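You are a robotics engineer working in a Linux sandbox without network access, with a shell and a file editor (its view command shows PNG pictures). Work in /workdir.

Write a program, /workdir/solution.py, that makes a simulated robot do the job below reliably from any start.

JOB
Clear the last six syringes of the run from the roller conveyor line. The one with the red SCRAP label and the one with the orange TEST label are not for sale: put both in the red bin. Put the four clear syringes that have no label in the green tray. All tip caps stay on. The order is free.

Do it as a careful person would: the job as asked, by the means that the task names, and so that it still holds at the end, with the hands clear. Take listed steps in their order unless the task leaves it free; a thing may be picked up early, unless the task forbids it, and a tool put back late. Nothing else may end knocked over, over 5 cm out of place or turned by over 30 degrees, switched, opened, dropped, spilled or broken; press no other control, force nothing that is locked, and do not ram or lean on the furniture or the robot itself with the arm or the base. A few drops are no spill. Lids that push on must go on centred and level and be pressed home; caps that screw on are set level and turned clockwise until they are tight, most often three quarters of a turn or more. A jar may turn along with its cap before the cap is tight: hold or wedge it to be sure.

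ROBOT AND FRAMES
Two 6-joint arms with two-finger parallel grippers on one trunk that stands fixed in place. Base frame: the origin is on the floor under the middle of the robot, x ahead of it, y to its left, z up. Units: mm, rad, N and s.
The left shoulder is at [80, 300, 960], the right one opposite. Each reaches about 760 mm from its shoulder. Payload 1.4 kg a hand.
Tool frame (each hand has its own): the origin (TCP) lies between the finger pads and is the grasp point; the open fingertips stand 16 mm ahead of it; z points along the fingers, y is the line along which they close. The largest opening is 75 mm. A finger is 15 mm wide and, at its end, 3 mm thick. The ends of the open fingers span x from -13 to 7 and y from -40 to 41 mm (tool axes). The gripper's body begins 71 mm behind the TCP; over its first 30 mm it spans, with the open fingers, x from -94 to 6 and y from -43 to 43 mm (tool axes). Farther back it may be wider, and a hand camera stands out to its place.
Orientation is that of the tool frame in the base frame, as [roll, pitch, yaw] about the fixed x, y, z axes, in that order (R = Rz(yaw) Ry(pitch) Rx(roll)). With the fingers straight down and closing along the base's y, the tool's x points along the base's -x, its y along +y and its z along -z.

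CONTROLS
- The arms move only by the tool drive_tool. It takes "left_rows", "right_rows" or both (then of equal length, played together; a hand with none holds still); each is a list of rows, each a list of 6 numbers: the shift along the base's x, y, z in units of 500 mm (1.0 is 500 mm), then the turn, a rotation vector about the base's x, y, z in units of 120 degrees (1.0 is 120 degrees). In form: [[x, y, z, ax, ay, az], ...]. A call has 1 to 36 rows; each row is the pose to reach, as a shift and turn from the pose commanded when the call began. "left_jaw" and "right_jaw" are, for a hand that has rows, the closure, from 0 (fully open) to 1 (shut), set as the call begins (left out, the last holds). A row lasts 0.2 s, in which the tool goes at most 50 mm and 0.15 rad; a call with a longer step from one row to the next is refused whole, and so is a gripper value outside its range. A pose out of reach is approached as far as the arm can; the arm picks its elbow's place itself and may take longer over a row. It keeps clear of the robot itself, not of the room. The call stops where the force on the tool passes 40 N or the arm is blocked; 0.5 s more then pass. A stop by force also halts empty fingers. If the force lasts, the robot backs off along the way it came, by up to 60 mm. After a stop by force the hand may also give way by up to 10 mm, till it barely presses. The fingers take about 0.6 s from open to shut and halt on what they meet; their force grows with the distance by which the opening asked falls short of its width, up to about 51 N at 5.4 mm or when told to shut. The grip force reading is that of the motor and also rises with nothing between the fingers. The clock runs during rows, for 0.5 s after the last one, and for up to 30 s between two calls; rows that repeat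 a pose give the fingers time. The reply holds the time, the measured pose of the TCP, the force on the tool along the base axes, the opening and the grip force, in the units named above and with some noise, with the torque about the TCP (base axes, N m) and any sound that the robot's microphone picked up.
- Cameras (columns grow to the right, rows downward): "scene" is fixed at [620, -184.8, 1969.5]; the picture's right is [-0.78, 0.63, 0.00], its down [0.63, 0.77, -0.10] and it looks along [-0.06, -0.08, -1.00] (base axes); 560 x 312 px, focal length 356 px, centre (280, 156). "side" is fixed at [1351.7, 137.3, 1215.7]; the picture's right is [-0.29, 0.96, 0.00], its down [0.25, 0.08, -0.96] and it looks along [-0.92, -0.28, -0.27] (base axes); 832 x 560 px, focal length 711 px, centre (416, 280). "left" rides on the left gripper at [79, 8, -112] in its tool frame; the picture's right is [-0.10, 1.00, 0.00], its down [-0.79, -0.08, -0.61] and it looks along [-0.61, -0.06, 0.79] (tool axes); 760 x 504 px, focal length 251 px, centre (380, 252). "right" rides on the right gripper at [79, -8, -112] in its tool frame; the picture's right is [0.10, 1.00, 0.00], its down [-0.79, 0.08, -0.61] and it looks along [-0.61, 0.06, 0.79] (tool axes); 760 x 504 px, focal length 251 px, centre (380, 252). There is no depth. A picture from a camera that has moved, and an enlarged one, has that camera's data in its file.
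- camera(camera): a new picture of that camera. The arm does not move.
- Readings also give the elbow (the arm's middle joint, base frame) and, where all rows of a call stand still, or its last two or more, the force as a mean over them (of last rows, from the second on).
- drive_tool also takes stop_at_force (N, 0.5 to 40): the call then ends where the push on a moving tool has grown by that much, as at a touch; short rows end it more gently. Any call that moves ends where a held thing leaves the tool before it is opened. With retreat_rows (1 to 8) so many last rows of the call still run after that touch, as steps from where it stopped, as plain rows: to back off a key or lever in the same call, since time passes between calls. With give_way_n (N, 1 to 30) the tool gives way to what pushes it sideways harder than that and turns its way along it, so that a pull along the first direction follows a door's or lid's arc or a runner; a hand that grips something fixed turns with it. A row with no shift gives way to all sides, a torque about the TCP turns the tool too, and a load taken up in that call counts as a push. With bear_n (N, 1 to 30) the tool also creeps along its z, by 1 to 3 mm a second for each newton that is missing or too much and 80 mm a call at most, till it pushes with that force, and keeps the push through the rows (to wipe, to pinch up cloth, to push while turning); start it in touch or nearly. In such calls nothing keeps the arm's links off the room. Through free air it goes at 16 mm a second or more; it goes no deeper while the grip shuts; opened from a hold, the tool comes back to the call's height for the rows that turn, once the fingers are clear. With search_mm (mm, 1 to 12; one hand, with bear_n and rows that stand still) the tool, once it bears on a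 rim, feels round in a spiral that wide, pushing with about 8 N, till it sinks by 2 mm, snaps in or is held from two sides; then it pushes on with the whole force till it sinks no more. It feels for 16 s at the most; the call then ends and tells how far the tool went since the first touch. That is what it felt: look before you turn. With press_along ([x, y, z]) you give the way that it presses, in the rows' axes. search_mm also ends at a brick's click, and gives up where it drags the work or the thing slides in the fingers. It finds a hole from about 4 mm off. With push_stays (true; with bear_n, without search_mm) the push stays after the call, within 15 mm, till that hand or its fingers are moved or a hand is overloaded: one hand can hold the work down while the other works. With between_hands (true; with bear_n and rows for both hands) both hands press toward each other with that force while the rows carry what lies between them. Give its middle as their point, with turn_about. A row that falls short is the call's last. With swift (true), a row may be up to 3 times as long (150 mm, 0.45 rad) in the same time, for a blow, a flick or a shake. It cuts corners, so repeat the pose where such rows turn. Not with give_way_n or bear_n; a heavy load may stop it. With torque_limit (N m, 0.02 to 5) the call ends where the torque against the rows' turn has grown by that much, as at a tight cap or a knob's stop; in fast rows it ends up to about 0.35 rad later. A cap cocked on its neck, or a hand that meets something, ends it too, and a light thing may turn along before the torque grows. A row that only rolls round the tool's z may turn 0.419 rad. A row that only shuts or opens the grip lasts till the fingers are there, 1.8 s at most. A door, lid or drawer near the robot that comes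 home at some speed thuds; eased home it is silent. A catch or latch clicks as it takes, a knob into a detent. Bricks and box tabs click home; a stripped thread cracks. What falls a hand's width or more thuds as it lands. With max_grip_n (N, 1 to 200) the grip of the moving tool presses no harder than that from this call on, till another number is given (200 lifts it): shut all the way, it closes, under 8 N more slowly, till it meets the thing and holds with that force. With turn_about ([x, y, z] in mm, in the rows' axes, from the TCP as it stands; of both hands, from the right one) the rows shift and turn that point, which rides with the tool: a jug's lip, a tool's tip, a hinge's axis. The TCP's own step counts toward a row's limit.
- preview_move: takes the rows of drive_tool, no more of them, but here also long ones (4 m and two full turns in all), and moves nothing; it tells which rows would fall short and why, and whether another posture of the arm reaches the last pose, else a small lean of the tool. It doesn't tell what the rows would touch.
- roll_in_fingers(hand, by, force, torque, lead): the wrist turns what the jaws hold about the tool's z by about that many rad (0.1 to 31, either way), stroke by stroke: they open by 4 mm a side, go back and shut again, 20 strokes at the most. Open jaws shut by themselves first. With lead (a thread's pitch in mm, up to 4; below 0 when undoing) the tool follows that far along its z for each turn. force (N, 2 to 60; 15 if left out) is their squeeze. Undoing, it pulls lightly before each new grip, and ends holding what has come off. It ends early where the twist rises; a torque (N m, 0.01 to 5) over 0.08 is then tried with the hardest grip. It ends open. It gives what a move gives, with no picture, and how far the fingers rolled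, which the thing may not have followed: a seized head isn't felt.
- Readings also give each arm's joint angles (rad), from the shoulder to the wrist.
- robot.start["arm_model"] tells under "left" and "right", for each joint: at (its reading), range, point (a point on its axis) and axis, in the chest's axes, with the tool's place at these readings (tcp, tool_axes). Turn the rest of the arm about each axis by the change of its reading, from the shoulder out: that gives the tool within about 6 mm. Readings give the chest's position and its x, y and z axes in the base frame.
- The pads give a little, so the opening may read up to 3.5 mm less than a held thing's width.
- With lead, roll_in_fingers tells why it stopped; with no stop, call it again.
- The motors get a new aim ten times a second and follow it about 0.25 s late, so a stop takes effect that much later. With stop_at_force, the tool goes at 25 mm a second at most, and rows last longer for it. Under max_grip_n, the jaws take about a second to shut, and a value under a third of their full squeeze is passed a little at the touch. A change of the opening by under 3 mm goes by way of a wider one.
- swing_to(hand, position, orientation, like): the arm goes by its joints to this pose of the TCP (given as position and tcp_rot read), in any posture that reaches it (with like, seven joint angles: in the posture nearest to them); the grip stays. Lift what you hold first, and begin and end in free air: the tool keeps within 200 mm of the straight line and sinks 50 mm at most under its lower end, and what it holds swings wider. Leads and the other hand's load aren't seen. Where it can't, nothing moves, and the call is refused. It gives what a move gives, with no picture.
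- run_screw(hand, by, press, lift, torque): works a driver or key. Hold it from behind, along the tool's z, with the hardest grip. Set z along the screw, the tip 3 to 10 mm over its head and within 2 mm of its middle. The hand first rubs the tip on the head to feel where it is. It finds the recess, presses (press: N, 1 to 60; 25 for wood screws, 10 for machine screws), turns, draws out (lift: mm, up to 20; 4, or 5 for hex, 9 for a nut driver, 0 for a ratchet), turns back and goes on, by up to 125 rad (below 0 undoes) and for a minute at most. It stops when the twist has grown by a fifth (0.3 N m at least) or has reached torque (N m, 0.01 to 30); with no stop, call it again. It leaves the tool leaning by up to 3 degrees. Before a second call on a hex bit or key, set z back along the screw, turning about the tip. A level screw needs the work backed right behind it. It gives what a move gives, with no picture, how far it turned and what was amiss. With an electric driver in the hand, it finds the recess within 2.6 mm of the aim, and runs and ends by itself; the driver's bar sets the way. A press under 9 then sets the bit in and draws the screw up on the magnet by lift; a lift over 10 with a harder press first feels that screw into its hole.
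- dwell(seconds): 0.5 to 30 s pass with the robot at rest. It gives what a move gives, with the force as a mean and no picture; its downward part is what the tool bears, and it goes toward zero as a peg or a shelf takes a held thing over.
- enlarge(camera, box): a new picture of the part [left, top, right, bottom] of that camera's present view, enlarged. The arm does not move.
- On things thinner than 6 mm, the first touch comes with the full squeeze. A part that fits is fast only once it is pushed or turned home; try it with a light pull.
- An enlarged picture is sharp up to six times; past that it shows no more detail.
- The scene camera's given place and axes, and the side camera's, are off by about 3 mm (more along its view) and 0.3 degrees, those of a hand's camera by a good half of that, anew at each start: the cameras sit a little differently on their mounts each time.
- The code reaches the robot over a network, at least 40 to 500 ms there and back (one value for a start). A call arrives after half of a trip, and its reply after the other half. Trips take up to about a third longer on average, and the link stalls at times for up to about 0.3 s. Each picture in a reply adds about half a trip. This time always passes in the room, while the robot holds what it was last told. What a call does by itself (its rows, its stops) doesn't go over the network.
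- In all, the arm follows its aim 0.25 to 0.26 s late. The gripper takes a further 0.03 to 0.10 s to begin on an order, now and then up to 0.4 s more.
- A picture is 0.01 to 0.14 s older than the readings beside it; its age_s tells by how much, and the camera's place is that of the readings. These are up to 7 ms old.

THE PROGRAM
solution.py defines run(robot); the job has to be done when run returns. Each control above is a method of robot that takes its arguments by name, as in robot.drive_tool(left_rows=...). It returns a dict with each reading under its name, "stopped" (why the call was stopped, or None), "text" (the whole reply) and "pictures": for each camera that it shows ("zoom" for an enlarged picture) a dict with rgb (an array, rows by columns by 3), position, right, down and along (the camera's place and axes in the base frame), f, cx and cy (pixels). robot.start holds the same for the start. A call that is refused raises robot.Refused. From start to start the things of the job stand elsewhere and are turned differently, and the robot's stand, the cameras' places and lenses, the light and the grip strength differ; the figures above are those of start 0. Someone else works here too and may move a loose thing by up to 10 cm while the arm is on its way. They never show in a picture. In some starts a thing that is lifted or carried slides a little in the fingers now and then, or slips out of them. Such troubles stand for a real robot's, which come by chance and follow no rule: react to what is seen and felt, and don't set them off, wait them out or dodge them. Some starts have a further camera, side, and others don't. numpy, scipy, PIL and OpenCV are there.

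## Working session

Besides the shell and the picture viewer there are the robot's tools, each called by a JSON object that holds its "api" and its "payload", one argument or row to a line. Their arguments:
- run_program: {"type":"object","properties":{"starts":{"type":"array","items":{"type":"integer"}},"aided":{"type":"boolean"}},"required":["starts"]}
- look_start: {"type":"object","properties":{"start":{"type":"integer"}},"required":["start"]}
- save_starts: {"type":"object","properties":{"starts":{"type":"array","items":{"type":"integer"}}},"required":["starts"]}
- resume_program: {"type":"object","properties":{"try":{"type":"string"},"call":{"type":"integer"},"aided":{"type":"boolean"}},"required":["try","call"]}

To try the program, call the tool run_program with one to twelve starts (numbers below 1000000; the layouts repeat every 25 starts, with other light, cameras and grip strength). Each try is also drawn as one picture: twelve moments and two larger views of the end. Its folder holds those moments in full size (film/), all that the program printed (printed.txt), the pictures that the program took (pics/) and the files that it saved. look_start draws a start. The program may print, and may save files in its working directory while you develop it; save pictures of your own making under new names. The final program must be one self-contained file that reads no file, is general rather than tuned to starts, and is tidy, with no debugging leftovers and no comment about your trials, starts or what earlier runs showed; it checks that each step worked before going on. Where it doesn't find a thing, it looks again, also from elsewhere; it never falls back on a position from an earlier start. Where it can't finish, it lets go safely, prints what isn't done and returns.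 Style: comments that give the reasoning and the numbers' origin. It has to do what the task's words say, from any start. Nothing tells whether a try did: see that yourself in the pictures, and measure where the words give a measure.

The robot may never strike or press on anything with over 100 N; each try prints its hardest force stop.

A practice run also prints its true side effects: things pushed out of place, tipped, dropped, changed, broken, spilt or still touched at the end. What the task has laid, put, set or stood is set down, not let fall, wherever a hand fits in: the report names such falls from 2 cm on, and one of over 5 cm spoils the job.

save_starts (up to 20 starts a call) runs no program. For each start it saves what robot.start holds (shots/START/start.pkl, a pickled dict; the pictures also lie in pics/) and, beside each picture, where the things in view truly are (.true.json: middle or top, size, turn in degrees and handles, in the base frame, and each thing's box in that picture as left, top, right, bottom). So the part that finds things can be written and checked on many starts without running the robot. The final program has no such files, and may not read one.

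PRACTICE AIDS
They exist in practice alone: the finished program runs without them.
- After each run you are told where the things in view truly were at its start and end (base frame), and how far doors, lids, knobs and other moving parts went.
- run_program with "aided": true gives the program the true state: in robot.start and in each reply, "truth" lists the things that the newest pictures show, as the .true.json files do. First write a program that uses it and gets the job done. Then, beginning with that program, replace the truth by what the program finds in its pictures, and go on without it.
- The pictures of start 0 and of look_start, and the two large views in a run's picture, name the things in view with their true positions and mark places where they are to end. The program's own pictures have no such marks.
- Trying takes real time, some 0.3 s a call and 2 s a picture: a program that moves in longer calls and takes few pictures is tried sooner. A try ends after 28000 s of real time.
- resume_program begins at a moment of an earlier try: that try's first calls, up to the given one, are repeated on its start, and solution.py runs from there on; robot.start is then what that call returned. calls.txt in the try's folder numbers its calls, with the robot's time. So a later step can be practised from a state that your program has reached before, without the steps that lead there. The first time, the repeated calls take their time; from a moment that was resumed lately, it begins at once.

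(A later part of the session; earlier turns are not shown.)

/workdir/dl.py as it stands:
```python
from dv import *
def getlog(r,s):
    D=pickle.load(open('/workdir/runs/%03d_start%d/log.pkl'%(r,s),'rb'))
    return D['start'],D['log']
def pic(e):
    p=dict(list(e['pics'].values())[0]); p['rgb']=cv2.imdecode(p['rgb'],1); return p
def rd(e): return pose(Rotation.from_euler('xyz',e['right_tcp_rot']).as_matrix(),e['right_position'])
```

```bash
cd /workdir; cat src/e_survey.py src/f_motion.py
```

```text
# ---------------------------------------------------------------- finding things from above

# The part of the room that the right arm can work in, with a border (lowest and highest x, y).
AREA = np.array([[0.0, -850.0], [1000.0, 350.0]])


def sharpened(robot, picture, points, zoom=3):
    """The scene camera's picture, larger, with enlarged tiles pasted in wherever these points are."""
    size = np.array(picture["rgb"].shape[1::-1])
    whole = dict(picture, rgb=cv2.resize(picture["rgb"], None, fx=zoom, fy=zoom),
                 **{key: zoom * picture[key] for key in ("f", "cx", "cy")})
    view, tile = View(picture), size // zoom
    for corner in tile * np.unique(np.minimum(view.pixels(points[view.shows(points)]) // tile, zoom - 1), axis=0):
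        part = robot.enlarge(camera="scene", box=[int(v) for v in (*corner, *(corner + tile))])["pictures"]["zoom"]
        scale = whole["f"] / part["f"]
        left, top = np.array([whole["cx"] - scale * part["cx"], whole["cy"] - scale * part["cy"]]) - zoom * corner
        warp = np.array([[scale, 0, left + (scale - 1) / 2], [0, scale, top + (scale - 1) / 2]])
        rgb = cv2.warpAffine(part["rgb"], warp, tuple(map(int, zoom * tile)), borderMode=cv2.BORDER_REPLICATE)
        (x0, y0), (x1, y1) = np.int32([zoom * corner, zoom * (corner + tile)])
        # Each tile has an exposure of its own.
        gain = whole["rgb"][y0:y1, x0:x1].mean((0, 1)) / rgb.mean((0, 1))
        whole["rgb"][y0:y1, x0:x1] = np.clip(rgb * gain, 0, 255)
    return View(whole)


class Plan:
    """A level plane of a view, resampled as a map: columns along x, rows along y."""

    def __init__(self, view, z, cell, area=AREA):
        self.cell = cell
        x, y = np.meshgrid(*(np.arange(low, high, cell) for low, high in area.T))
        self.points = np.stack([x, y, np.full(x.shape, z)], -1)
        self.px, self.seen = view.pixels(self.points), view.shows(self.points)
        self.features = sample(view.features, self.px)

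    def match(self, image, pattern, radius, headings):
        """How well pattern(x, y), a function of a thing's own axes, fits at each place, and at
        which of the headings it fits best there."""
        n = int(radius / self.cell)
        x, y = np.meshgrid(*[np.arange(-n, n + 1) * self.cell] * 2)
        image = np.float32(image * self.seen)
        best, best_heading = np.full(image.shape, -np.inf), np.zeros(image.shape)
        for heading in headings:
            c, s = np.cos(heading), np.sin(heading)
            kernel = np.float32(pattern(c * x + s * y, c * y - s * x))
            score = cv2.filter2D(image, -1, kernel / kernel[kernel > 0].sum(), borderType=cv2.BORDER_CONSTANT)
            best_heading[score > best] = heading
            best = np.maximum(best, score)
        return best, best_heading

    def peak(self, score, heading):
        at = np.unravel_index(score.argmax(), score.shape)
        return score[at], level(*self.points[at], heading[at])


def find_box(view, box):
    """The pose of a box, or None: a patch of its colour and size, with none of that colour round it."""
    plan = Plan(view, TABLE_Z + 0.7 * box.size[2], 4.0)
    colour = plan.features[..., box.channel]
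    colour = ramp(colour - np.median(colour[plan.seen]), 0.25 * box.tint, 0.75 * box.tint)
    # Closing bridges the syringes that may lie in it.
    colour = cv2.morphologyEx(colour, cv2.MORPH_CLOSE, cv2.getStructuringElement(cv2.MORPH_ELLIPSE, (9, 9)))

    def pattern(x, y):
        outside = np.maximum(abs(x) - box.size[0] / 2, abs(y) - box.size[1] / 2)
        return (outside < 0) - 1.0 * ((outside >= 0) & (outside < 24))

    score, T = plan.peak(*plan.match(colour, pattern, 150, np.arange(0, 180, 5) * DEG))
    T[2, 3] = TABLE_Z
    fit = fit_edges(view, lambda move: box_edges(view, move @ T, box, 4),
                    twists(8 * T[:3, :2].T, [5 * DEG * UP]), T[:3, 3])
    return fit.move @ T if score > 0.4 and fit.support > 0.45 else None


def find_line(view, near):
    """The frame of the conveyor by the point `near`, or None. Eleven rollers in a row, blue with
    dark gaps, are matched; nothing else in the room has their pitch."""
    plan = Plan(view, ROLLER_Z + 3, 3.0)
    blueness = plan.features[..., BLUE] - plan.features[..., LIGHT]
    stripes = np.clip(blueness - np.median(blueness[plan.seen]), 0, 0.4)

    def pattern(x, y):
        return np.cos(2 * np.pi * y / PITCH) * (abs(x) < ROLLER_HALF) * (abs(y) < 5.5 * PITCH)

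    score, T = plan.peak(*plan.match(stripes, pattern, 185, np.arange(0, 180, 2) * DEG))
    T[2, 3] = ROLLER_Z
    # Follow the rollers there in steps, so that the error of the heading cannot add up.
    goal = round(place_in(T, near)[1] / PITCH)
    for step in (0, goal // 2, goal - goal // 2):
        T = T @ level(0, step * PITCH, 0, 0)
        fit = fit_edges(view, lambda move: outlines(view, rollers(move @ T, -10, 10), 4),
                        twists([9 * T[:3, 0], 5 * T[:3, 1]], [1.5 * DEG * UP]), T[:3, 3])
        T = fit.move @ T
    return T if score > 0.025 and fit.support > 0.3 else None


def standing_out(view, cell, before):
    """For each pixel, from 0 to 1, how far it stands out as a syringe would: light on the rollers,
    colourless in a box, and elsewhere different from an earlier view of the cell (if any)."""
    band = carry(cell.line, np.array([(x, y, VALLEY_Z - ROLLER_Z) for x in (-GAP_HALF, GAP_HALF) for y in (-700, 700)]))
    region = painted(view, [[polyline(band[[0, 1, 3, 2]], 40)]] + [[box_solid(T, box)] for box, T in cell.boxes.items()])
    features, image = view.features, np.zeros(region.shape, np.float32)
    if before is not None:
        old_view, old_things = before
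        # The running median takes out shadows and changes of the exposure.
        change = np.uint8(np.clip(128 + 100 * (features - old_view.features)[..., :3], 0, 255))
        change = cv2.absdiff(change, cv2.medianBlur(change, 61)).max(-1) / 100
        bare = (region == 0) & (cv2.dilate(painted(old_view, [old_things]), np.ones((7, 7))) == 0)
        image = cv2.blur(ramp(change, 0.05, 0.15), (3, 3)) * bare
    light = features[..., LIGHT][region == 1]
    image[region == 1] = ramp(light - np.median(light), 0.2, 0.55) if light.size else 0
    for number, box in enumerate(cell.boxes, 2):
        inside = cv2.erode(np.uint8(region == number), np.ones((5, 5))) > 0
        if inside.any():
            colour, light = features[..., box.channel][inside], features[..., LIGHT][inside]
            # The hand is colourless too, but dark.
            image[inside] = (ramp((np.percentile(colour, 60) - colour) / box.tint, 0.4, 0.8)
                             * ramp(light - np.median(light), -0.7, -0.45))
    return np.float32(image)


def spot_syringes(view, cell, before, foot):
    """Scores and rough poses of what looks like a syringe, on a plane between all their heights."""
    plan = Plan(view, 882.0, 2.0)
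    image = sample(standing_out(view, cell, before), plan.px)

    def pattern(x, y):
        radius = np.select([x < -HALF_LENGTH, x < -65, x < 35, x < HALF_LENGTH], [-5, FLANGE_R, BARREL_R, 4], -5)
        return np.select([abs(y) < radius, (abs(y) < radius + 7) & (abs(x) < HALF_LENGTH + 6)], [1.0, -0.8], 0)

    score, heading = plan.match(image, pattern, 84, np.arange(0, 360, 5) * DEG)
    score *= cell.within_bounds(plan.points) & (np.linalg.norm(plan.points - foot, axis=-1) < FARTHEST)
    for _ in range(2 * COUNT):
        best, T = plan.peak(score, heading)
        if best < 0.27:
            return
        yield best, T
        # Matches that lie along this one, or cross it, are the same syringe again.
        local = place_in(T, plan.points)
        across = abs(np.sin(heading - heading_of(T)))
        score[(abs(local[..., 0]) < 130) & (abs(local[..., 1]) < 14 + 50 * across)] = 0


def label_share(view, T):
    """The share of the barrel's middle that is red or orange."""
    x, y = grid(np.arange(-32, 8, 1.5), [-5, -2.5, 0, 2.5, 5])
    points = carry(T, np.c_[x, y, np.sqrt(BARREL_R ** 2 - y ** 2)])
    return float(np.mean(sample(view.features, view.pixels(points)[None])[0, :, RED] > 0.3))


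def find_syringes(view, cell, before, foot):
    """The spots at which a syringe's outline is found too, whichever way round fits better.
    Glints on the rollers and the edges of the rails pass one of the two tests, but not both."""
    for score, rough in spot_syringes(view, cell, before, foot):
        ways = [cell.resting(rough @ level(along, 0, 0, flip), view.eye) for along in (-16, 0, 16) for flip in (0, np.pi)]
        fit, T = max(((cell.fit_syringe(view, T, 7), T) for T in ways), key=lambda pair: pair[0].support)
        note("spot", (fit.move @ T)[:3, 3].round(), round(heading_of(T) / DEG), "%.2f %.2f %.2f L%.2f" % (score, fit.support, fit.weakest, label_share(view, fit.move @ T)))
        if score * fit.support > 0.24:
            T = cell.resting(fit.move @ T, view.eye)
            yield Syringe(T, label_share(view, T) > 0.15)


# ---------------------------------------------------------------- moving the arm

# Friction holds each joint this far (rad) behind its command, in the way that it last turned;
# fitted to commanded and read poses.
DEAD_BAND = np.array([2.0, 13.0, 7.0, 5.5, 4.5, 4.0]) / 1000


class Trouble(Exception):
    """Something is not as planned, and the cell has to be looked at again."""


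class Arm:
    """The right arm. Its methods take real poses. The readings are off from those by a shift and
    by a twist; the twist comes from sagging joints and so swings round with the first joint."""

    def __init__(self, robot):
        self.robot, self.reach = robot, Reach(robot.start)
        self.shift, self.twist = np.zeros(3), np.eye(3)
        self.note(robot.start)
        self.aim, self.lag = self.reading, np.zeros(6)
        view = View(robot.start["pictures"]["right"])
        self.camera = np.linalg.inv(self.reading) @ view.camera
        self.mount = self.find_mount(view)

    def find_mount(self, view):
        """How far the hand's camera sits from its given place, from where it shows the fingers."""
        def fingers(move):
            edges = outlines(view, [(hand_solids(move @ self.reading, self.width), LIGHT, -5.0)], 4)
            return edges.only(place_in(move @ self.reading, edges.points)[:, 2] > -50)

        fit = fit_edges(view, fingers, twists(2 * np.eye(3)), self.reading[:3, 3])
        return shifted(np.eye(4), -fit.move[:3, 3] @ self.reading[:3, :3] * (fit.support > 0.4))

    def note(self, reply):
        self.reading = pose(Rotation.from_euler("xyz", reply["right_tcp_rot"]).as_matrix(), reply["right_position"])
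        self.width = reply["right_width"]

    def twist_at(self, T):
        swing = about(2, self.reach.bearing(T[..., :3, 3]))
        return swing @ self.twist @ np.swapaxes(swing, -1, -2)

    @property
    def pose(self):
        return pose(self.twist_at(self.reading) @ self.reading[:3, :3], self.reading[:3, 3] + self.shift)

    def is_at(self, T):
        """Take T, as found in a picture, for the tool's real pose."""
        swing = about(2, self.reach.bearing(self.reading[:3, 3]))
        self.twist = swing.T @ T[:3, :3] @ self.reading[:3, :3].T @ swing
        self.shift = T[:3, 3] - self.reading[:3, 3]

    def as_read(self, T):
        return pose(np.swapaxes(self.twist_at(T), -1, -2) @ T[..., :3, :3], T[..., :3, 3] - self.shift)

    def look(self):
        """A new picture from the hand's camera; its given place is also the newest reading."""
        view = View(self.robot.camera(camera="right")["pictures"]["right"])
        self.reading = view.camera @ np.linalg.inv(self.camera)
        self.place(view)
        return view

    def place(self, view):
        view.camera = self.pose @ self.mount @ self.camera

    def play(self, aims, step=25.0, wait=0, **options):
        """Command these poses in turn, then stay for `wait` rows. A row takes at most `step` mm and
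        0.1 rad. Near full stretch a small move whips the elbow round and the hand swings far off
        its readings, so rows are shortened there, as the inverse root of the stretch left."""
        path = [self.aim]
        for aim in self.reach.leaned(np.array(aims), 2.5):
            start = path[-1]
            shift, spin = aim[:3, 3] - start[:3, 3], turn_of(aim[:3, :3] @ start[:3, :3].T)
            parts = np.linspace(0, 1, int(max(4 * np.linalg.norm(shift), 1000 * np.linalg.norm(spin))) + 2)[1:, None]
            path += list(pose(turn(parts * spin) @ start[:3, :3], start[:3, 3] + parts * shift))
        path = np.array(path)
        effort = np.max([np.linalg.norm(np.diff(path[:, :3, 3], axis=0), axis=1) / step,
                         np.linalg.norm(np.diff(path[:, :3, :3], axis=0), axis=(1, 2)) / np.sqrt(2) / 0.1,
                         50 * abs(np.diff(np.maximum(self.reach.joints(path)[1], 3) ** -0.5))], 0).cumsum()
        marks = np.linspace(0, effort[-1], int(effort[-1]) + 2)[1:-1]
        path = path[[*np.searchsorted(effort, marks) + 1] + [-1] * (1 + wait)]
        for part in np.array_split(path, len(path) // 36 + 1):
            rows = np.c_[(part[:, :3, 3] - self.aim[:3, 3]) / 500,
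                         turn_of(part[:, :3, :3] @ self.aim[:3, :3].T) / (120 * DEG)]
            reply = self.robot.drive_tool(right_rows=rows.tolist(), **options)
            self.note(reply)
            for change in np.diff(self.reach.joints(np.array([self.aim, *part]))[0], axis=0):
                self.lag = np.clip(self.lag + change, -DEAD_BAND, DEAD_BAND)
            # A call that ends early or falls short leaves the command where the tool has got to.
            self.aim = self.reading if reply["stopped"] or "out of reach" in reply["text"] else part[-1]
            if reply["stopped"]:
                raise Trouble(f"a move was stopped ({reply['stopped']})")

    def grip(self, opening):
        self.play([self.aim], wait=4, right_jaw=float(np.clip(1 - opening / 75, 0, 1)), max_grip_n=GRIP_FORCE)

    def creep(self, T):
        """A short way to a pose, to within about 2 mm. The command keeps its present lead over the
        tool, which bears the arm's weight, and crosses the dead band of each joint that turns back."""
        goal, now, aim = self.reach.joints(np.array([*self.reach.leaned(self.as_read(T[None]), 4), self.reading, self.aim]))[0]
        lag = np.clip(self.lag + 4 * (goal - now), -DEAD_BAND, DEAD_BAND)
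        change = self.reach.tool(aim + goal - now + lag - self.lag) @ np.linalg.inv(self.reach.tool(aim))
        self.play([change @ self.aim], step=10.0, wait=1)

    def rise(self, height):
        """Straight up from where the tool is, leaning no more than its reach demands."""
        self.play(self.reach.leaned(shifted(self.reading, np.outer(np.linspace(0, height, 6)[2:], UP)), 6), step=12.0)

    def angles(self, T):
        """The tool's heading (from the bearing of the arm's foot), pitch and roll: see tool_turn."""
        heading, roll, pitch = Rotation.from_matrix(T[:3, :3] @ about(0, np.pi)).as_euler("ZXY")
        return np.array([wrap(heading - self.reach.bearing(T[:3, 3])), -pitch, roll])

    def travel(self, goal, blocks, load=np.zeros((0, 3)), **options):
        """To a pose by way of free air, as low as the blocks allow for the hand and for its load
        (points in the tool frame). The tool leans outward where it could not reach otherwise."""
        start, a, b = self.pose, self.angles(self.pose), self.angles(goal)
        n = int(max(np.linalg.norm(goal[:3, 3] - start[:3, 3]) / 20, np.abs(b - a).max() / 0.08)) + 2
        places, (heading, pitch, roll) = np.linspace(start[:3, 3], goal[:3, 3], n), np.linspace(a, b, n).T
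        path = pose(tool_turn(heading + self.reach.bearing(places), pitch, roll), places)
        points = np.concatenate([hand_points(self.width), load])
        for _ in range(2):
            read = self.reach.leaned(self.as_read(path), SLACK)
            leaned = pose(self.twist_at(path) @ read[:, :3, :3], path[:, :3, 3])
            lift = np.maximum(lift_needed(carry(leaned, points), TRAVEL_GAP, blocks), 0)
            # Rise early and sink late, at no more than 15 mm a row.
            apart = abs(np.subtract.outer(np.arange(n), np.arange(n)))
            path[:, 2, 3] += (lift - 15 * np.maximum(apart - 1, 0)).max(1)
        self.play(self.reach.leaned(self.as_read(path), SLACK), **options)
```

```bash
cd /workdir; cat src/g_plan.py
```

```text
# ---------------------------------------------------------------- choosing grasps and releases

@dataclass(frozen=True)
class Pinch:
    places: tuple       # where along the syringe, from its middle
    thickness: float    # of what is pinched there
    opening: float      # on the way down
    depth: float        # of the fingertips below the barrel's axis
    press: float        # how far beyond that they are commanded
    roll: float         # the most degrees by which the hand may lean sideways to gain reach


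BARREL_PLACES = (-30, -15, 0, 12, 22)
# In a valley the fingertips can get no lower than the crowns of the two rollers, so they are set
# down on these. With more roll, the lower one would stop short of the barrel's widest part.
IN_VALLEY = Pinch(BARREL_PLACES, 2 * BARREL_R, 34.0, 1.5, 7.0, 12.5)
# Elsewhere they stop half way to the floor, and fit between the tray's ribs.
ON_FLAT = Pinch(BARREL_PLACES, 2 * BARREL_R, 25.0, 5.0, 0.0, 25.0)
# The cap juts out over the rail, so a leaning hand can get round it. It then bears only the
# syringe's own weight, on a short way to a valley where the barrel can be reached.
BY_CAP = Pinch((52, 58), 7.5, 18.0, 3.0, 6.0, 30.0)
LET_GO_OPENING = 25.0   # 3.5 mm a side off the barrel
HOVER = 45.0            # mm over a grasp, from where the hand's camera checks it
LOAD = np.concatenate([revolved(np.eye(4), [(x, r)])[::3] for x, r in
                       [(-75, 12), (-67, FLANGE_R)] + [(x, BARREL_R) for x in (-50, -30, -10, 10, 30)]
                       + [(x, 4) for x in (45, 60, 75)]])


def spots_in(cell, box, foot):
    """Poses in which a syringe may be laid into a box, and what each costs. The side away from
    the arm's foot is filled first, so that the leaning hand need not reach over the others."""
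    T = cell.boxes[box]
    if box is TRAY:
        # The outer lanes are aimed at 2 mm inward, to give the flange as much room as the barrel.
        x, y, heading = grid([0], [-1.5 * LANE + 2, -0.5 * LANE, 0.5 * LANE, 1.5 * LANE - 2], [0, np.pi])
    else:
        x, y, heading, flip = grid([-5, 0, 5], np.arange(-37.5, 38, 7.5), np.arange(-30, 31, 6) * DEG, [0, np.pi])
        heading = heading + flip
    spots = level(x, y, WALL + LYING, heading)
    room = np.array(box.size[:2]) / 2 - WALL - abs(carry(spots, LOAD)[..., :2]).max(1)
    fits = room.min(1) > (8 if box is BIN else 0)
    spots, room = T @ spots[fits], room[fits]
    cost = 30 * cell.crowd(spots, 0.6 * LANE) - 0.03 * np.linalg.norm(spots[:, :3, 3] - foot, axis=1)
    if box is BIN:
        cost += 0.7 * np.maximum(14 - room, 0).sum(1) + 10 * abs(np.sin(heading_of(spots) - heading_of(T)))
    return spots, cost - cost.min()


def free_valleys(cell, foot):
    """Poses in which a syringe may be laid back on the rollers, and what each costs: best are
    those a little over half the arm's reach away, where any grasp can be made."""
    valley, heading = grid(np.arange(-12, 12) + 0.5, [0, np.pi])
    spots = cell.line @ level(0, valley * PITCH, VALLEY_Z - ROLLER_Z, heading)
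    return spots, 200 * cell.crowd(spots, 1.5 * PITCH) + 0.1 * abs(np.linalg.norm(spots[:, :3, 3] - foot, axis=1) - 500)


def pinches(facing, along, pitch, depth):
    """Tool poses in the frame of a syringe, with the fingertips' lowest corner `depth` mm below
    its axis and `along` mm from its middle."""
    R = tool_turn(facing, pitch, 0)
    corner = TIP + np.multiply.outer(-np.sign(pitch), [FINGER_FRONT[-1], 0, 0])
    return pose(R, np.stack(np.broadcast_arrays(along, 0, -depth), -1) - np.einsum("nij,nj->ni", R, corner))


def rolled(syringes, holds, rolls):
    """Tool poses for every syringe pose, hold and roll about the syringe's axis, in that order."""
    return syringes[:, None, None] @ pose(about(0, rolls), np.zeros(3)) @ holds[:, None]


def reach_cost(arm, tools, rise):
    """Small for poses that are well within reach, also `rise` mm higher; infinite out of reach."""
    slack = np.minimum(*(arm.reach.slack(arm.as_read(shifted(tools, up * UP))) for up in (0, rise)))
    return np.where(slack > 4, 0.5 * np.maximum(SLACK + 6 - slack, 0) + 40 / np.maximum(slack, 4), np.inf)


def clearance(tools, opening, blocks, at_tips):
    """How far tool poses must rise for the hand to be clear, by `at_tips` mm at the fingertips.
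    The tool's turn is known to a few degrees, so the margin grows with the distance from them."""
    points = hand_points(opening)
    margin = at_tips + 0.06 * np.linalg.norm(points - TIP, axis=1)
    return np.concatenate([lift_needed(carry(part, points), margin, blocks)
                           for part in np.array_split(tools, len(tools) // 2000 + 1)])


def releases(arm, cell, place, holds, near=None):
    """For each hold, the best way to lay its syringe down at a place: cost, tool pose and spot.
    The cost is mostly the height in mm from which the syringe has to be let go; if the hand is
    already there, the way from its pose `near` counts too."""
    spots, spot_cost = free_valleys(cell, arm.reach.foot) if place is LINE else spots_in(cell, place, arm.reach.foot)
    rolls = np.arange(-48, 49, 6) * DEG
    tools = rolled(spots, holds, rolls)
    cost = reach_cost(arm, tools, place.size[2] + TRAVEL_GAP) + spot_cost[:, None, None] + 6 * rolls ** 2
    if near is not None:
        cost += 0.05 * np.linalg.norm(tools[..., :2, 3] - near[:2, 3], axis=-1)
        cost += 4 * np.linalg.norm(tools[..., :3, :3] - near[:3, :3], axis=(-2, -1))
    blocks = cell.blocks()
    lift = np.zeros(cost.shape) + (2.0 if place is LINE else lift_needed(carry(spots, LOAD), 2.0, blocks)[:, None, None])
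    # Only the promising poses are worth the test of the whole hand. The fingertips must stay over
    # the tray's ribs: opened within a lane, they would wedge there and lift the tray.
    fair = cost + lift < (cost + lift).min((0, 2), keepdims=True) + 45
    lift[fair] = np.maximum(lift[fair], clearance(tools[fair], LET_GO_OPENING, blocks, 3.5))
    cost = np.where(fair, cost + lift + 2 * np.maximum(lift - 14, 0), np.inf)
    choices = []
    for hold in range(len(holds)):
        spot, roll = np.unravel_index(cost[:, hold].argmin(), cost[:, hold].shape)
        choices.append((cost[spot, hold, roll], shifted(tools[spot, hold, roll], lift[spot, hold, roll] * UP), spots[spot]))
    return choices


def choose_grasp(arm, cell, syringe, pinch):
    """The tool pose for picking a syringe up, in its frame, or None. The pitch stays in the hold
    and decides how the hand can lean in the box, so grasp and release are chosen together.
    Beyond 45 degrees of pitch the hand's camera would come down to the conveyor's cover."""
    facing, along, pitch = grid([0, np.pi], pinch.places, np.arange(-45, 21, 7.5) * DEG)
    holds, rolls = pinches(facing, along, pitch, pinch.depth), np.arange(-pinch.roll, pinch.roll + 1, 2.5) * DEG
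    tools = rolled(syringe.pose[None], holds, rolls)[0]
    cost = reach_cost(arm, tools, 20) + 2.5 * abs(rolls) / DEG
    cost += (0.004 * (along + 10) ** 2 + 16 * (pitch + 15 * DEG) ** 2)[:, None]
    able = np.isfinite(cost)
    hindered = np.maximum(clearance(tools[able], pinch.opening, cell.blocks(syringe), -0.5), 0)
    cost[able] += np.where(hindered < 12, 10 * hindered, np.inf)
    best = np.argsort(cost.min(1))[:20]
    best = best[np.isfinite(cost.min(1)[best])]
    if not len(best):
        return None
    choices = releases(arm, cell, LINE if pinch is BY_CAP else syringe.box, holds[best])
    hold = best[np.argmin(cost.min(1)[best] + [min(choice[0], 500) for choice in choices])]
    note("chose", round(along[hold]), round(pitch[hold] / DEG), "yaw", 0, "roll", round(rolls[cost[hold].argmin()] / DEG), "cost %.0f" % cost[hold].min())
    return np.linalg.inv(syringe.pose) @ tools[hold, cost[hold].argmin()]
```

```bash
cd /workdir; cat src/h_job.py; cat dev.py
```

```text
# ---------------------------------------------------------------- the job

# Places from the arm's foot at which the folded arm hides nothing of the work from above.
PARKS = ([180, 100], [150, 190])


class Job:
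    def __init__(self, robot):
        self.robot, self.arm, self.cell = robot, Arm(robot), Cell()
        self.held = None        # the syringe in the fingers; its pose is where it was picked up
        self.hold = None        # the tool's pose in the frame of that syringe
        self.pinch = IN_VALLEY  # how it is held
        self.errors = {}        # the hand's error as last measured at the conveyor and at each box
        self.before = None      # the first view of the whole cell, and the things that it showed
        self.tries = []         # the places at which a syringe was reached for, and how

    # ---- looking at the whole cell

    def folded(self, offset, z, pitch):
        place = np.append(self.arm.reach.foot[:2] + offset, z)
        return pose(tool_turn(self.arm.reach.bearing(place), pitch, 0), place)

    def scene_view(self):
        x, y = grid(*(np.arange(low, high, 40) for low, high in AREA.T))
        points = np.c_[x, y, np.full(len(x), LINE_TOP)]
        points = points[np.linalg.norm(points - self.arm.reach.foot, axis=1) < FARTHEST + HALF_LENGTH]
        if self.cell.complete:
            points = points[self.cell.within_bounds(points)]
        return sharpened(self.robot, self.robot.camera(camera="scene")["pictures"]["scene"], points)

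    def overviews(self, known):
        """Views of the cell, each from elsewhere, with the earlier view to compare it with."""
        arm = self.arm
        if self.held:
            # A syringe waits low over the rollers, in case it slips.
            self.carry_to(shifted(self.release_at(LINE), HOVER * UP), known)
            yield self.scene_view(), None
            return
        for offset in PARKS:
            arm.travel(self.folded(offset, 1020, -20 * DEG), known.blocks())
            yield self.scene_view(), self.before
        for bearing in np.array([25, -15, -55]) * DEG:
            arm.travel(self.folded(330 * np.array([np.cos(bearing), np.sin(bearing)]), 1080, -10 * DEG), [], right_jaw=0.0)
            view = arm.look()
            if self.cell.complete:
                self.locate_hand(view, LINE, 7, 3, spread=12)
            yield view, None

    def survey(self):
        """Find the boxes and the syringes anew, and look from elsewhere while any is missing."""
        known, foot = self.cell, self.arm.reach.foot
        cell = Cell(known.line, known.blocked)
        if self.held:
            # The hand will hide part of the conveyor, so what lay there is taken to lie there still.
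            cell.syringes = [s for s in known.syringes if known.over_line(s.pose[:3, 3])]
        for view, before in self.overviews(known):
            for box in (TRAY, BIN):
                T = None if box in cell.boxes else find_box(view, box)
                if T is not None:
                    cell.boxes[box] = T
            if cell.line is None and TRAY in cell.boxes:
                cell.line = find_line(view, (cell.boxes[TRAY][:3, 3] + foot) / 2)
            if not cell.complete:
                continue
            self.cell = cell
            for syringe in find_syringes(view, cell, before, foot):
                is_hidden = self.held and cell.over_line(syringe.pose[:3, 3])
                if len(cell.syringes) < COUNT and not is_hidden and not any(map(syringe.coincides, cell.syringes)):
                    cell.syringes.append(syringe)
            self.before = self.before or (view, [box_solid(T, box) for box, T in cell.boxes.items()]
                                          + [solid for s in cell.syringes for solid in syringe_solids(s.pose)])
            note("survey", len(cell.syringes), [(*T[:2, 3].round().tolist(), round(heading_of(T) / DEG)) for T in cell.boxes.values()])
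            if len(cell.syringes) == COUNT:
                break
        if not cell.complete:
            raise Trouble("the conveyor, the tray or the bin was not found")

    # ---- looking with the hand's camera

    def load(self):
        return carry(np.linalg.inv(self.hold), LOAD) if self.held else np.zeros((0, 3))

    def visible_in(self, view, with_load=True):
        """A filter that drops the edges which the hand or its load may cover."""
        solids = hand_solids(self.arm.pose, self.arm.width)
        if with_load and self.held:
            solids += syringe_solids(self.arm.pose @ np.linalg.inv(self.hold))
        return uncovered(view, solids)

    def landmark_edges(self, view, landmark, move, spread):
        """The edges of a box, or of the rollers by the hand and of the syringes between them."""
        cell, tool = self.cell, self.arm.pose[:3, 3]
        if landmark is not LINE:
            inside = [solid for s in cell.syringes if cell.box_round(s.pose[:3, 3]) is landmark
                      for solid in syringe_solids(move @ s.pose)]
            # The bin's rim is above its syringes, but they hide the tray's ribs.
            return uncovered(view, inside * (landmark is TRAY))(box_edges(view, move @ cell.boxes[landmark], landmark))
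        middle = round(place_in(cell.line, tool)[1] / PITCH)
        near = [s for s in cell.syringes if cell.in_valley(s.pose)
                and abs(place_in(cell.line, s.pose[:3, 3])[1] / PITCH - middle) < spread + 1]
        edges = outlines(view, rollers(move @ cell.line, middle - spread, middle + spread)
                         + [(syringe_solids(move @ s.pose), LIGHT, 4.0) for s in near])
        return edges and Cell(move @ cell.line).above_covers(edges, view.eye)

    def locate_hand(self, view, landmark, mm, degrees, spread=4):
        """Correct the hand's pose by a thing whose place is known; tells whether it was found."""
        visible = self.visible_in(view)
        freedom = twists(mm * np.eye(3), degrees * DEG * np.eye(3))
        fit = fit_edges(view, lambda move: visible(self.landmark_edges(view, landmark, move, spread)),
                        freedom, self.arm.pose[:3, 3])
        if fit.support < 0.55 or (landmark is not LINE and fit.weakest < 0.15):
            return False
        self.arm.is_at(np.linalg.inv(fit.move) @ self.arm.pose)
        self.arm.place(view)
        return True

    def sight(self, landmark, rough=False, needed=True):
        """Find the hand by the conveyor or a box. After a long move it may be off by some 7 mm
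        and 3 degrees, after a short one by a third of that."""
        view = self.arm.look()
        if self.locate_hand(view, landmark, *((7, 3) if rough else (2.5, 1))):
            self.errors[landmark] = self.arm.shift, self.arm.twist
        elif needed:
            raise Trouble(f"the {landmark.name} does not look as expected")
        return view

    def expect_error_of(self, landmark):
        self.arm.shift, self.arm.twist = self.errors.get(landmark, (self.arm.shift, self.arm.twist))

    def sight_syringe(self, view, syringe, rough=False):
        """Correct a syringe's pose; from above, it may even have been seen the wrong way round."""
        ways = [syringe.pose] + [syringe.pose @ level(0, 0, 0, np.pi)] * rough
        fits = [self.cell.fit_syringe(view, T, 8 if rough else 3, self.visible_in(view)) for T in ways]
        fit, T = max(zip(fits, ways), key=lambda pair: pair[0].support + 0.1 * (pair[1] is syringe.pose))
        if fit.support < 0.55:
            raise Trouble("a syringe is not where it was")
        syringe.pose = fit.move @ T

    def sight_load(self, view):
        """Measure how the syringe sits in the fingers; it can slide and swivel between the pads."""
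        self.check_grip()
        tool, visible = self.arm.pose, self.visible_in(view, with_load=False)
        T = tool @ np.linalg.inv(self.hold)
        freedom = twists([8 * T[:3, 0], 2 * T[:3, 2], 0.7 * tool[:3, 1]], [6 * DEG * tool[:3, 1], 4 * DEG * T[:3, 2]])
        close, wide = (fit_edges(view, lambda move: visible(outlines(view, [(syringe_solids(move @ T), ANY, 3.5)], 3)),
                                 share * freedom, carry(tool, TIP[None])[0]) for share in (0.25, 1))
        # Seen almost end on, a slide and a swivel look alike; a big change needs better evidence.
        fit = wide if wide.support > close.support + 0.05 and wide.matches > close.matches else close
        note('load', '%.2f/%d %.2f/%d' % (close.support, close.matches, wide.support, wide.matches), place_in(T, (fit.move @ T)[:3, 3]).round(1), (turn_of(fit.move[:3, :3]) @ T[:3, :3] / DEG).round(1))
        if fit.support < 0.6:
            raise Trouble("the syringe sits askew in the fingers")
        self.hold = np.linalg.inv(fit.move @ T) @ tool

    # ---- moving a syringe

    def is_gripping(self):
        """The pads give a little, so the opening reads up to 3.5 mm less than what they hold."""
        return -4 < self.arm.width - self.pinch.thickness < 1.5

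    def check_grip(self):
        if not self.is_gripping():
            raise Trouble("the syringe is not between the fingers")

    def pick(self, syringe, pinch):
        arm, cell = self.arm, self.cell
        landmark, in_valley = cell.landmark_by(syringe), cell.in_valley(syringe.pose)

        def over(height):
            return shifted(syringe.pose @ grasp, height * UP)

        for _ in range(3):
            grasp, planned = choose_grasp(arm, cell, syringe, pinch), syringe.pose
            if grasp is None:
                raise Trouble("the fingers cannot get at a syringe")
            arm.travel(over(HOVER), cell.blocks(), right_jaw=1 - pinch.opening / 75)
            self.sight_syringe(self.sight(landmark, rough=True, needed=in_valley), syringe, rough=True)
            if planned[:3, 0] @ syringe.pose[:3, 0] > 0.95 and arm.reach.slack(arm.as_read(over(10))) > 3:
                break
        note("grasp", (arm.angles(over(0)) / DEG).round(), grasp[0, 3].round(), arm.reach.slack(arm.as_read(over(0))).round())
        arm.play([arm.as_read(over(28))])
        # The fingertips pass the syringe with 3 to 8 mm to spare, so they must be within 3 mm.
        for height in (20, 16, 13):
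            arm.creep(over(height))
            self.sight_syringe(self.sight(landmark, needed=in_valley), syringe)
            if abs(place_in(over(height), arm.pose[:3, 3])[1]) < 3:
                break
        arm.creep(over(9))
        arm.creep(over(-pinch.press))
        note("pressed", (arm.pose[:3, 3] - over(0)[:3, 3]).round(1))
        self.pinch = pinch
        arm.grip(0)
        note("shut", arm.width, (arm.pose[:3, 3] - over(0)[:3, 3]).round(1))
        self.check_grip()
        # The pads centre the syringe between them, but touch too little of it to turn it.
        local = np.linalg.inv(arm.pose) @ syringe.pose
        pinched = local[:3, 3] + local[:3, 0] * place_in(local, TIP)[0]
        self.held, self.hold = syringe, np.linalg.inv(shifted(local, [0, -pinched[1], 0]))
        cell.syringes.remove(syringe)
        arm.rise(HOVER)
        self.check_grip()
        # Shut on the cap, the fingers hide the whole syringe from the hand's camera.
        if pinch is not BY_CAP:
            self.sight_load(arm.look())

    def carry_to(self, goal, cell):
        """Carry the syringe along the conveyor and over the table, not across the gap to the floor.
        The hand stays higher than the bin near the boxes, since these may have been moved."""
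        arm = self.arm
        blocks = cell.blocks() + [block(T, 0, 0, 200, 200, TABLE_Z + box.size[2]) for box, T in cell.boxes.items()]
        ends = [place for place in (arm.pose[:3, 3], goal[:3, 3]) if cell.over_line(place)]
        if len(ends) == 1:
            across, _, height = place_in(cell.line, ends[0])
            corner = carry(cell.line, np.array([[across, place_in(cell.line, cell.boxes[TRAY][:3, 3])[1], height]]))[0]
            way = polyline([ends[0], corner], 10)
            way = way[np.linalg.norm((way - arm.reach.foot)[:, :2], axis=1) < 580]
            if len(way) > 3:
                on_line = arm.pose if cell.over_line(arm.pose[:3, 3]) else goal
                arm.travel(pose(on_line[:3, :3], way[-1]), cell.blocks(), self.load())
        arm.travel(goal, blocks, self.load())
        self.check_grip()

    def set_down(self, release):
        """Lower the syringe, let go and draw the hand out. The joints are soft, so a collision
        shows as a lag long before the force reading tells; short steps keep it to a few newtons."""
        arm = self.arm
        top = arm.pose[2, 3] - release[2, 3]
        for height in np.linspace(top, 0, int(top / 13) + 2)[1:]:
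            arm.creep(shifted(release, height * UP))
            note("down", (arm.pose[:3, 3] - release[:3, 3] - height * UP).round(1))
            if arm.pose[2, 3] > release[2, 3] + height + 7:
                self.cell.blocked.append((release @ np.linalg.inv(self.hold))[:3, 3])
                raise Trouble("something is in the way of the syringe")
        self.check_grip()
        arm.grip(LET_GO_OPENING)
        note("opened", arm.width)
        if arm.width < LET_GO_OPENING - 1.2:
            # Something holds the fingers from outside, and would be lifted along.
            arm.grip(arm.width - 3.2)
        self.held = None
        arm.rise(top + 20)

    def release_at(self, place, near=None):
        arm = self.arm
        (cost, release, spot), = releases(arm, self.cell, place, self.hold[None], near)
        note("release", round(min(cost, 999)), ((release @ np.linalg.inv(self.hold))[:3, 3] - spot[:3, 3]).round(1), (arm.angles(release) / DEG).round(), arm.reach.slack(arm.as_read(release)).round())
        if not np.isfinite(cost):
            raise Trouble(f"the {place.name} is out of reach")
        return release

    def put(self):
        arm, cell, box = self.arm, self.cell, self.held.box
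        self.expect_error_of(box)
        release = self.release_at(box)
        self.carry_to(release, cell)
        self.sight_load(self.sight(box, rough=True))
        release = self.release_at(box, release)
        for _ in range(3):
            # Half way through the gap over the rim, the joints already bear as they will at the end.
            arm.travel(shifted(release, 20 * UP), cell.blocks(), self.load())
            arm.creep(pose(release[:3, :3], np.append(release[:2, 3], arm.pose[2, 3] - TRAVEL_GAP / 2)))
            self.sight_load(self.sight(box))
            release = self.release_at(box, release)
            if np.linalg.norm(release[:2, 3] - arm.pose[:2, 3]) < 6:
                break
        self.set_down(release)

    def lay_back(self):
        """Lay the syringe on the rollers, to take hold of it anew."""
        self.expect_error_of(LINE)
        release = self.release_at(LINE)
        self.carry_to(shifted(release, HOVER * UP), self.cell)
        self.sight(LINE, rough=True, needed=False)
        self.set_down(release)

    def let_go(self):
        """The last resort: lower the syringe onto whatever lies below, feeling for it, and open."""
        for _ in range(15):
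            height = self.arm.pose[2, 3]
            self.arm.creep(shifted(self.arm.pose, -10 * UP))
            if self.arm.pose[2, 3] > height - 3:
                break
        self.held = None
        self.back_off()

    def back_off(self):
        """After a trouble: keep a syringe that is still held well, let go of anything else, and rise."""
        if not (self.held and self.is_gripping()):
            self.held = None
            self.arm.grip(max(self.arm.width + 8, LET_GO_OPENING))
        self.arm.rise(np.clip(TABLE_Z + BIN_SIZE[2] + HOVER - self.arm.pose[2, 3], 10, None))

    # ---- the whole

    def next_pick(self):
        """The misplaced syringe to take next and its pinch, or None. Those by the tray go first, so
        that none is carried over another. What was missed twice waits; so does a fetch by the
        cap, which needs free valleys."""
        cell, options = self.cell, []
        for syringe in (s for s in cell.syringes if not cell.is_done(s)):
            place = syringe.pose[:3, 3]
            for pinch in (IN_VALLEY, BY_CAP) if cell.in_valley(syringe.pose) else (ON_FLAT,):
                tried = sum(np.linalg.norm(place - old) < 15 and how is pinch for old, how in self.tries)
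                if tried < 4:
                    options.append(((tried // 2, pinch is BY_CAP, cell.beyond(TRAY, place)), syringe, pinch))
        for _, syringe, pinch in sorted(options, key=lambda option: option[0]):
            self.expect_error_of(cell.landmark_by(syringe))
            if choose_grasp(self.arm, cell, syringe, pinch) is not None:
                self.tries.append((syringe.pose[:3, 3], pinch))
                return syringe, pinch
        return None

    def step(self, troubles):
        """Look at the cell and move one syringe; tells whether there was any to move. After three
        troubles in a row, a syringe that is still held is laid down, to be taken anew."""
        self.survey()
        if self.held and troubles >= 3:
            self.lay_back()
            return True
        if not self.held:
            chosen = self.next_pick()
            if chosen is None:
                return False
            note("---", chosen[0].pose[:3, 3].round(), chosen[0].labelled, chosen[1].thickness)
            self.pick(*chosen)
        if self.pinch is BY_CAP:
            self.lay_back()
        else:
            self.put()
        return True

    def attempt(self, action, *arguments):
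        """The action's result, or None after a trouble, from which the hand has then backed off."""
        try:
            return action(*arguments)
        except (Trouble, self.robot.Refused) as trouble:
            print(f"Backing off, since {trouble}.")
            note("TROUBLE", trouble)
        with suppress(Trouble, self.robot.Refused):
            self.back_off()
        return None

    def work(self):
        troubles = 0        # in a row
        for _ in range(5 * COUNT):
            moved = self.attempt(self.step, troubles)
            if moved is False:
                return
            troubles = 0 if moved else troubles + 1
            if troubles >= 10:
                break
        if self.held:
            self.attempt(self.lay_back)
        if self.held:
            self.attempt(self.let_go)
        self.attempt(self.survey)

    def report(self):
        for box, wanted in ((TRAY, 4), (BIN, 2)):
            there = sum(s.box is box and self.cell.is_done(s) for s in self.cell.syringes)
            print(f"{'Done' if there == wanted else 'NOT DONE'}: {there} of {wanted} syringes seen in the {box.name}.")


def run(robot):
    job = Job(robot)
    job.work()
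    job.report()

# ---- development only
import pickle, time
LOG=[]; NOTE=[]; VERB=True
def note(*a):
    print('%5.1f'%NOW[0],*a,file=open('notes.txt','a'))
    if a[0] in ('CALL',): print('%5.1f'%NOW[0],*a)
NOW=[0.0]
class Spy:
    def __init__(s,r): s.r=r; s.start=r.start; s.Refused=r.Refused; s.truth=r.start.get('truth'); s.n=0
    def __getattr__(s,name):
        def call(**kw):
            r=getattr(s.r,name)(**kw); s.n+=1
            NOW[0]=r.get('time',NOW[0])
            if r.get('truth'): s.truth=r['truth']
            e={k:v for k,v in r.items() if k!='pictures'}; e['pics']={k:{**p,'rgb':cv2.imencode('.jpg',p['rgb'],[cv2.IMWRITE_JPEG_QUALITY,95,cv2.IMWRITE_JPEG_SAMPLING_FACTOR,cv2.IMWRITE_JPEG_SAMPLING_FACTOR_444])[1]} for k,p in (r.get('pictures') or {}).items()}
            LOG.append(dict(n=s.n,name=name,kw=kw,**e))
            if r.get('stopped') or 'sound' in r.get('text','').lower() or 'hear' in r.get('text','').lower(): note('CALL',s.n,r.get('stopped'),r['text'][r['text'].find('heard'):][:60])
            return r
        return call
_fit=fit_edges; FITS=[]
def fit_edges(view,edges_at,freedom,pivot):
    import sys
    F=_fit(view,edges_at,freedom,pivot); who=sys._getframe(1).f_code.co_name
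    if who in('locate_hand','fit_syringe'): who=sys._getframe(2).f_code.co_name+'*'
    if view.rgb.shape[1]>1000 or who.startswith('<gen'):
        if not who.startswith('<gen'): note(' fit -',who,'%.2f %.2f'%(F.support,F.weakest))
        return F
    im=view.rgb.copy(); e=edges_at(F.move)
    if e is not None and len(e.points):
        for p,r in zip(view.pixels(e.points),responses(view,e,2)[:,1:4].max(1)): cv2.circle(im,tuple(np.int32(np.round(p))),1,(0,255,0) if r>.25 else (255,0,255),-1)
    txt='%s %.2f %.2f %s %s'%(who,F.support,F.weakest,(carry(F.move,pivot[None])[0]-pivot).round(1),np.degrees(turn_of(F.move[:3,:3])).round(1))
    cv2.imwrite('fit%03d.jpg'%len(FITS),cv2.putText(im[...,::-1].copy(),'%d '%len(FITS)+txt,(5,im.shape[0]-8),0,.5,(0,255,255),1)); note(' fit',len(FITS),txt); FITS.append(txt)
    return F
import copy
_look=Arm.look; JOB=[]; _init=Job.__init__
def init(s,r): JOB.append(s); _init(s,r)
def look(s):
    j=JOB[0]; v=_look(s); c=j.cell
    LOG[-1]['state']=copy.deepcopy(dict(shift=s.shift,twist=s.twist,width=s.width,hold=j.hold,held=j.held and (j.held.pose,j.held.labelled),line=c.line,boxes={b.name:T for b,T in c.boxes.items()},syr=[(y.pose,y.labelled) for y in c.syringes],fit=len(FITS))); return v
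Arm.look=look; Job.__init__=init
_run=run
def run(robot):
    robot=Spy(robot)
    try: _run(robot)
    finally: pickle.dump(dict(start={k:v for k,v in robot.start.items()},log=LOG),open('log.pkl','wb'))
```

```bash
cd /workdir; cat nn.sh; cat loads.py; cat calls.py; ls runs | tail -8; ./nn.sh 15 54 | cut -c1-170 | head -150
```

```text
#!/bin/bash
# nn.sh run start...: compact notes
r=$(printf %03d $1); shift
for s in "$@"; do echo "== $s"; grep -e chose -e shut -e TROUBLE -e '---' -e opened -e CALL -e 'survey [0-5]' runs/${r}_start$s/notes.txt | cut -c1-75 | sed 's/^ *[0-9.]* \(chose\|shut\|opened\)/\1/; s/yaw 0 //' | awk '{printf "%s | ", $0} /TROUBLE|opened/ {print ""}' | sed 's/  */ /g'; done
"loads.py run:start:k,k  draws the hold believed before each k-th look with a load (yellow)"
from dl import *
ims=[];tags=[]
for a in sys.argv[1:]:
    r,s,ks=a.split(':'); st,L=getlog(int(r),int(s)); class_=type('R',(),{'start':st}); arm=Arm(class_)
    E=[e for e in L if 'state' in e and e['state']['held'] is not None]; print(a,[(i,e['n']) for i,e in enumerate(E)])
    for k in map(int,ks.split(',')):
        e=E[k]; v=View(pic(e)); v.camera=arm.mount@arm.camera; T=np.linalg.inv(e['state']['hold'])
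        im=cv2.resize(v.rgb,None,fx=3,fy=3,interpolation=cv2.INTER_CUBIC)
        for p in v.pixels(outlines(v,[(syringe_solids(T),0,1)],3).points): cv2.circle(im,tuple(np.int32(np.round((p+.5)*3-.5))),1,(255,255,0),-1)
        ims.append(im[3*90:3*300,3*310:3*450]); tags.append('%s %d'%(s,k))
sheet(ims,4,'a',tags,scale=0.8)
from dl import *
r,s,a,b=map(int,sys.argv[1:5]); st,L=getlog(r,s)
for e in L[a-1:b]:
    if e['name']=='drive_tool':
        T=rd(e); print(e['n'],'%.1f'%e['time'],len(e['kw']['right_rows']),'rows',{k:round(v,2) for k,v in e['kw'].items() if k=='right_jaw'},np.round(e['right_position'],1),'w',e['right_width'],'g',e['right_finger_force'],'F',e['right_ft_force'],e['stopped'] or '', e['text'][e['text'].find('heard'):] if 'heard' in e['text'] else '', 'REACH' if 'out of reach' in e['text'] else '')
    elif e['name']=='camera': print(e['n'],e['kw'])
014_start63
014_start75
015_start100
015_start113
015_start51
015_start52
015_start53
015_start54
== 54
chose -15 -45 roll 0 cost 6 | 3.8 --- [ 523. -561. 890.] False 18.0 | chose -15 -45 roll 0 cost 6 | shut 16.8 [-0.4 -2.2 0.9] | opened 24.8 | 
chose 0 -45 roll 0 cost 5 | 50.2 --- [ 460. -556. 890.] True 18.0 | chose 0 -45 roll 0 cost 5 | shut 17.0 [ 2.5 -2.8 1.2] | 80.6 TROUBLE the syringe sits askew in the fin
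 89.4 survey 5 [(618.0, -346.0, 158), (706.0, -156.0, 2)] | 102.3 TROUBLE the syringe sits askew in the fingers | 
111.2 survey 5 [(618.0, -346.0, 158), (706.0, -156.0, 2)] | 124.5 TROUBLE the syringe sits askew in the fingers | 
133.6 survey 5 [(618.0, -346.0, 158), (706.0, -156.0, 2)] | opened 25.0 | 
chose 0 -45 roll 0 cost 6 | 156.3 --- [ 491. -582. 890.] True 18.0 | chose 0 -45 roll 0 cost 6 | shut 16.8 [ 0.8 -2.4 0.5] | opened 24.9 | 
chose -15 -38 roll 0 cost 3 | 211.9 --- [ 396. -560. 890.] False 18.0 | chose -15 -38 roll 0 cost 3 | shut 17.4 [ 0.1 -1.6 0.7] | opened 25.0 | 
chose 0 -30 roll 0 cost 2 | 257.8 --- [ 333. -559. 890.] False 18.0 | chose 0 -30 roll 0 cost 2 | shut 16.6 [ 0.9 -1.8 0.5] | opened 24.9 | 
chose 0 -38 roll 0 cost 3 | 303.9 --- [ 269. -559. 890.] False 18.0 | chose 0 -38 roll 0 cost 3 | shut 17.3 [ 0.2 -2.9 1. ] | opened 25.1 | 
chose 0 -38 roll 0 cost 3 | 349.5 --- [ 206. -555. 890.] True 18.0 | chose 0 -38 roll 0 cost 3 | shut 17.0 [-0.2 -3.2 0.7] | opened 24.4 | 
404.0 survey 5 [(618.0, -346.0, 158), (706.0, -156.0, 2)] | 411.8 survey 5 [(618.0, -346.0, 158), (706.0, -156.0, 2)] | 
```

```bash
cd /workdir; sed -n '/50.2 ---/,/156.3 ---/p' runs/015_start54/notes.txt | grep -v spot | cut -c1-150; python loads.py 15:54:4,5,6,7,8,9,10,11
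```

```text
 50.2 --- [ 460. -556.  890.] True 18.0
 50.2 chose 0 -45 yaw 0 roll 0 cost 5
 62.0  fit 8 sight* 0.89 0.49 [ 0.5  0.9 -0.3] [-0.   0.1  0.1]
 62.0  fit 9 sight_syringe* 0.74 0.20 [-0.  0.  0.] [0. 0. 0.]
 62.0  fit 10 sight_syringe* 0.37 0.19 [-0.  2.  0.] [0. 0. 0.]
 62.0 grasp [-58. -45.   0.] 7.0 97.0
 65.0  fit 11 sight* 0.83 0.46 [-0.  -0.7 -0.2] [ 0.1  0.  -0. ]
 65.0  fit 12 sight_syringe* 0.78 0.17 [0.  0.3 0. ] [0. 0. 0.]
 68.3 pressed [ 1.1 -1.1  1.4]
 71.0 shut 17.0 [ 2.5 -2.8  1.2]
 72.8 load 0.55/42 0.63/64 [15.5 -0.3  2.4] [-0.   1.3 -3.2]
 72.8 release 81 [ 0.   0.  30.1] [-26. -47. -30.] 29.0
 80.6  fit 13 sight* 0.77 0.48 [1.6 2.4 0.6] [0.7 1.  1.4]
 80.6 load 0.42/35 0.48/36 [-8.1 -0.2  0.8] [ 0.1 -1.5 -0.4]
 80.6 TROUBLE the syringe sits askew in the fingers
 82.3 release 3 [0. 0. 2.] [-54. -46.  -6.] 91.0
 89.4  fit - find_box 0.89 0.70
 89.4  fit - find_box 0.88 0.73
 89.4 survey 5 [(618.0, -346.0, 158), (706.0, -156.0, 2)]
 89.4 release 103 [ 0.   0.  38.9] [-25. -48. -36.] 33.0
102.3  fit 14 sight* 0.76 0.46 [-0.2  0.1  0.3] [-0.1  0.1  0. ]
102.3 load 0.41/36 0.53/41 [-19.8  -0.1   1. ] [-0.3  4.6 -1.2]
102.3 TROUBLE the syringe sits askew in the fingers
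104.1 release 3 [0. 0. 2.] [-54. -46.  -6.] 90.0
111.2  fit - find_box 0.90 0.70
111.2  fit - find_box 0.89 0.74
111.2 survey 5 [(618.0, -346.0, 158), (706.0, -156.0, 2)]
111.2 release 103 [ 0.   0.  38.9] [-25. -48. -36.] 32.0
124.5  fit 15 sight* 0.75 0.46 [ 0.2 -0.1  0.2] [ 0.1  0.  -0. ]
124.5 load 0.37/32 0.50/44 [-18.4  -0.3   0.2] [-0.4  6.6 -1. ]
124.5 TROUBLE the syringe sits askew in the fingers
126.3 release 3 [0. 0. 2.] [-54. -46.  -6.] 90.0
133.6  fit - find_box 0.90 0.70
133.6  fit - find_box 0.89 0.73
133.6 survey 5 [(618.0, -346.0, 158), (706.0, -156.0, 2)]
133.6 release 3 [0. 0. 2.] [-54. -46.  -6.] 92.0
140.4  fit 16 sight* 0.94 0.40 [0.6 0.6 0.7] [-0.1 -0.2  0.3]
142.4 down [-2.6  0.4 -3. ]
143.8 down [0.5 0.  0.4]
145.2 down [ 0.6 -0.3  1.6]
146.6 down [ 1.2 -1.2  2. ]
148.7 opened 25.0
156.3  fit - find_box 0.90 0.70
156.3  fit - find_box 0.89 0.74
156.3 survey 6 [(618.0, -346.0, 158), (706.0, -156.0, 2)]
156.3 chose 0 -45 yaw 0 roll 0 cost 6
156.3 --- [ 491. -582.  890.] True 18.0
15:54:4,5,6,7,8,9,10,11 [(0, 21), (1, 24), (2, 27), (3, 51), (4, 54), (5, 68), (6, 82), (7, 95), (8, 120), (9, 123), (10, 126), (11, 152), (12, 155), (13, 158), (14, 182), (15, 185), (16, 188), (17, 212), (18, 215), (19, 218), (20, 241), (21, 244), (22, 247)]
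```

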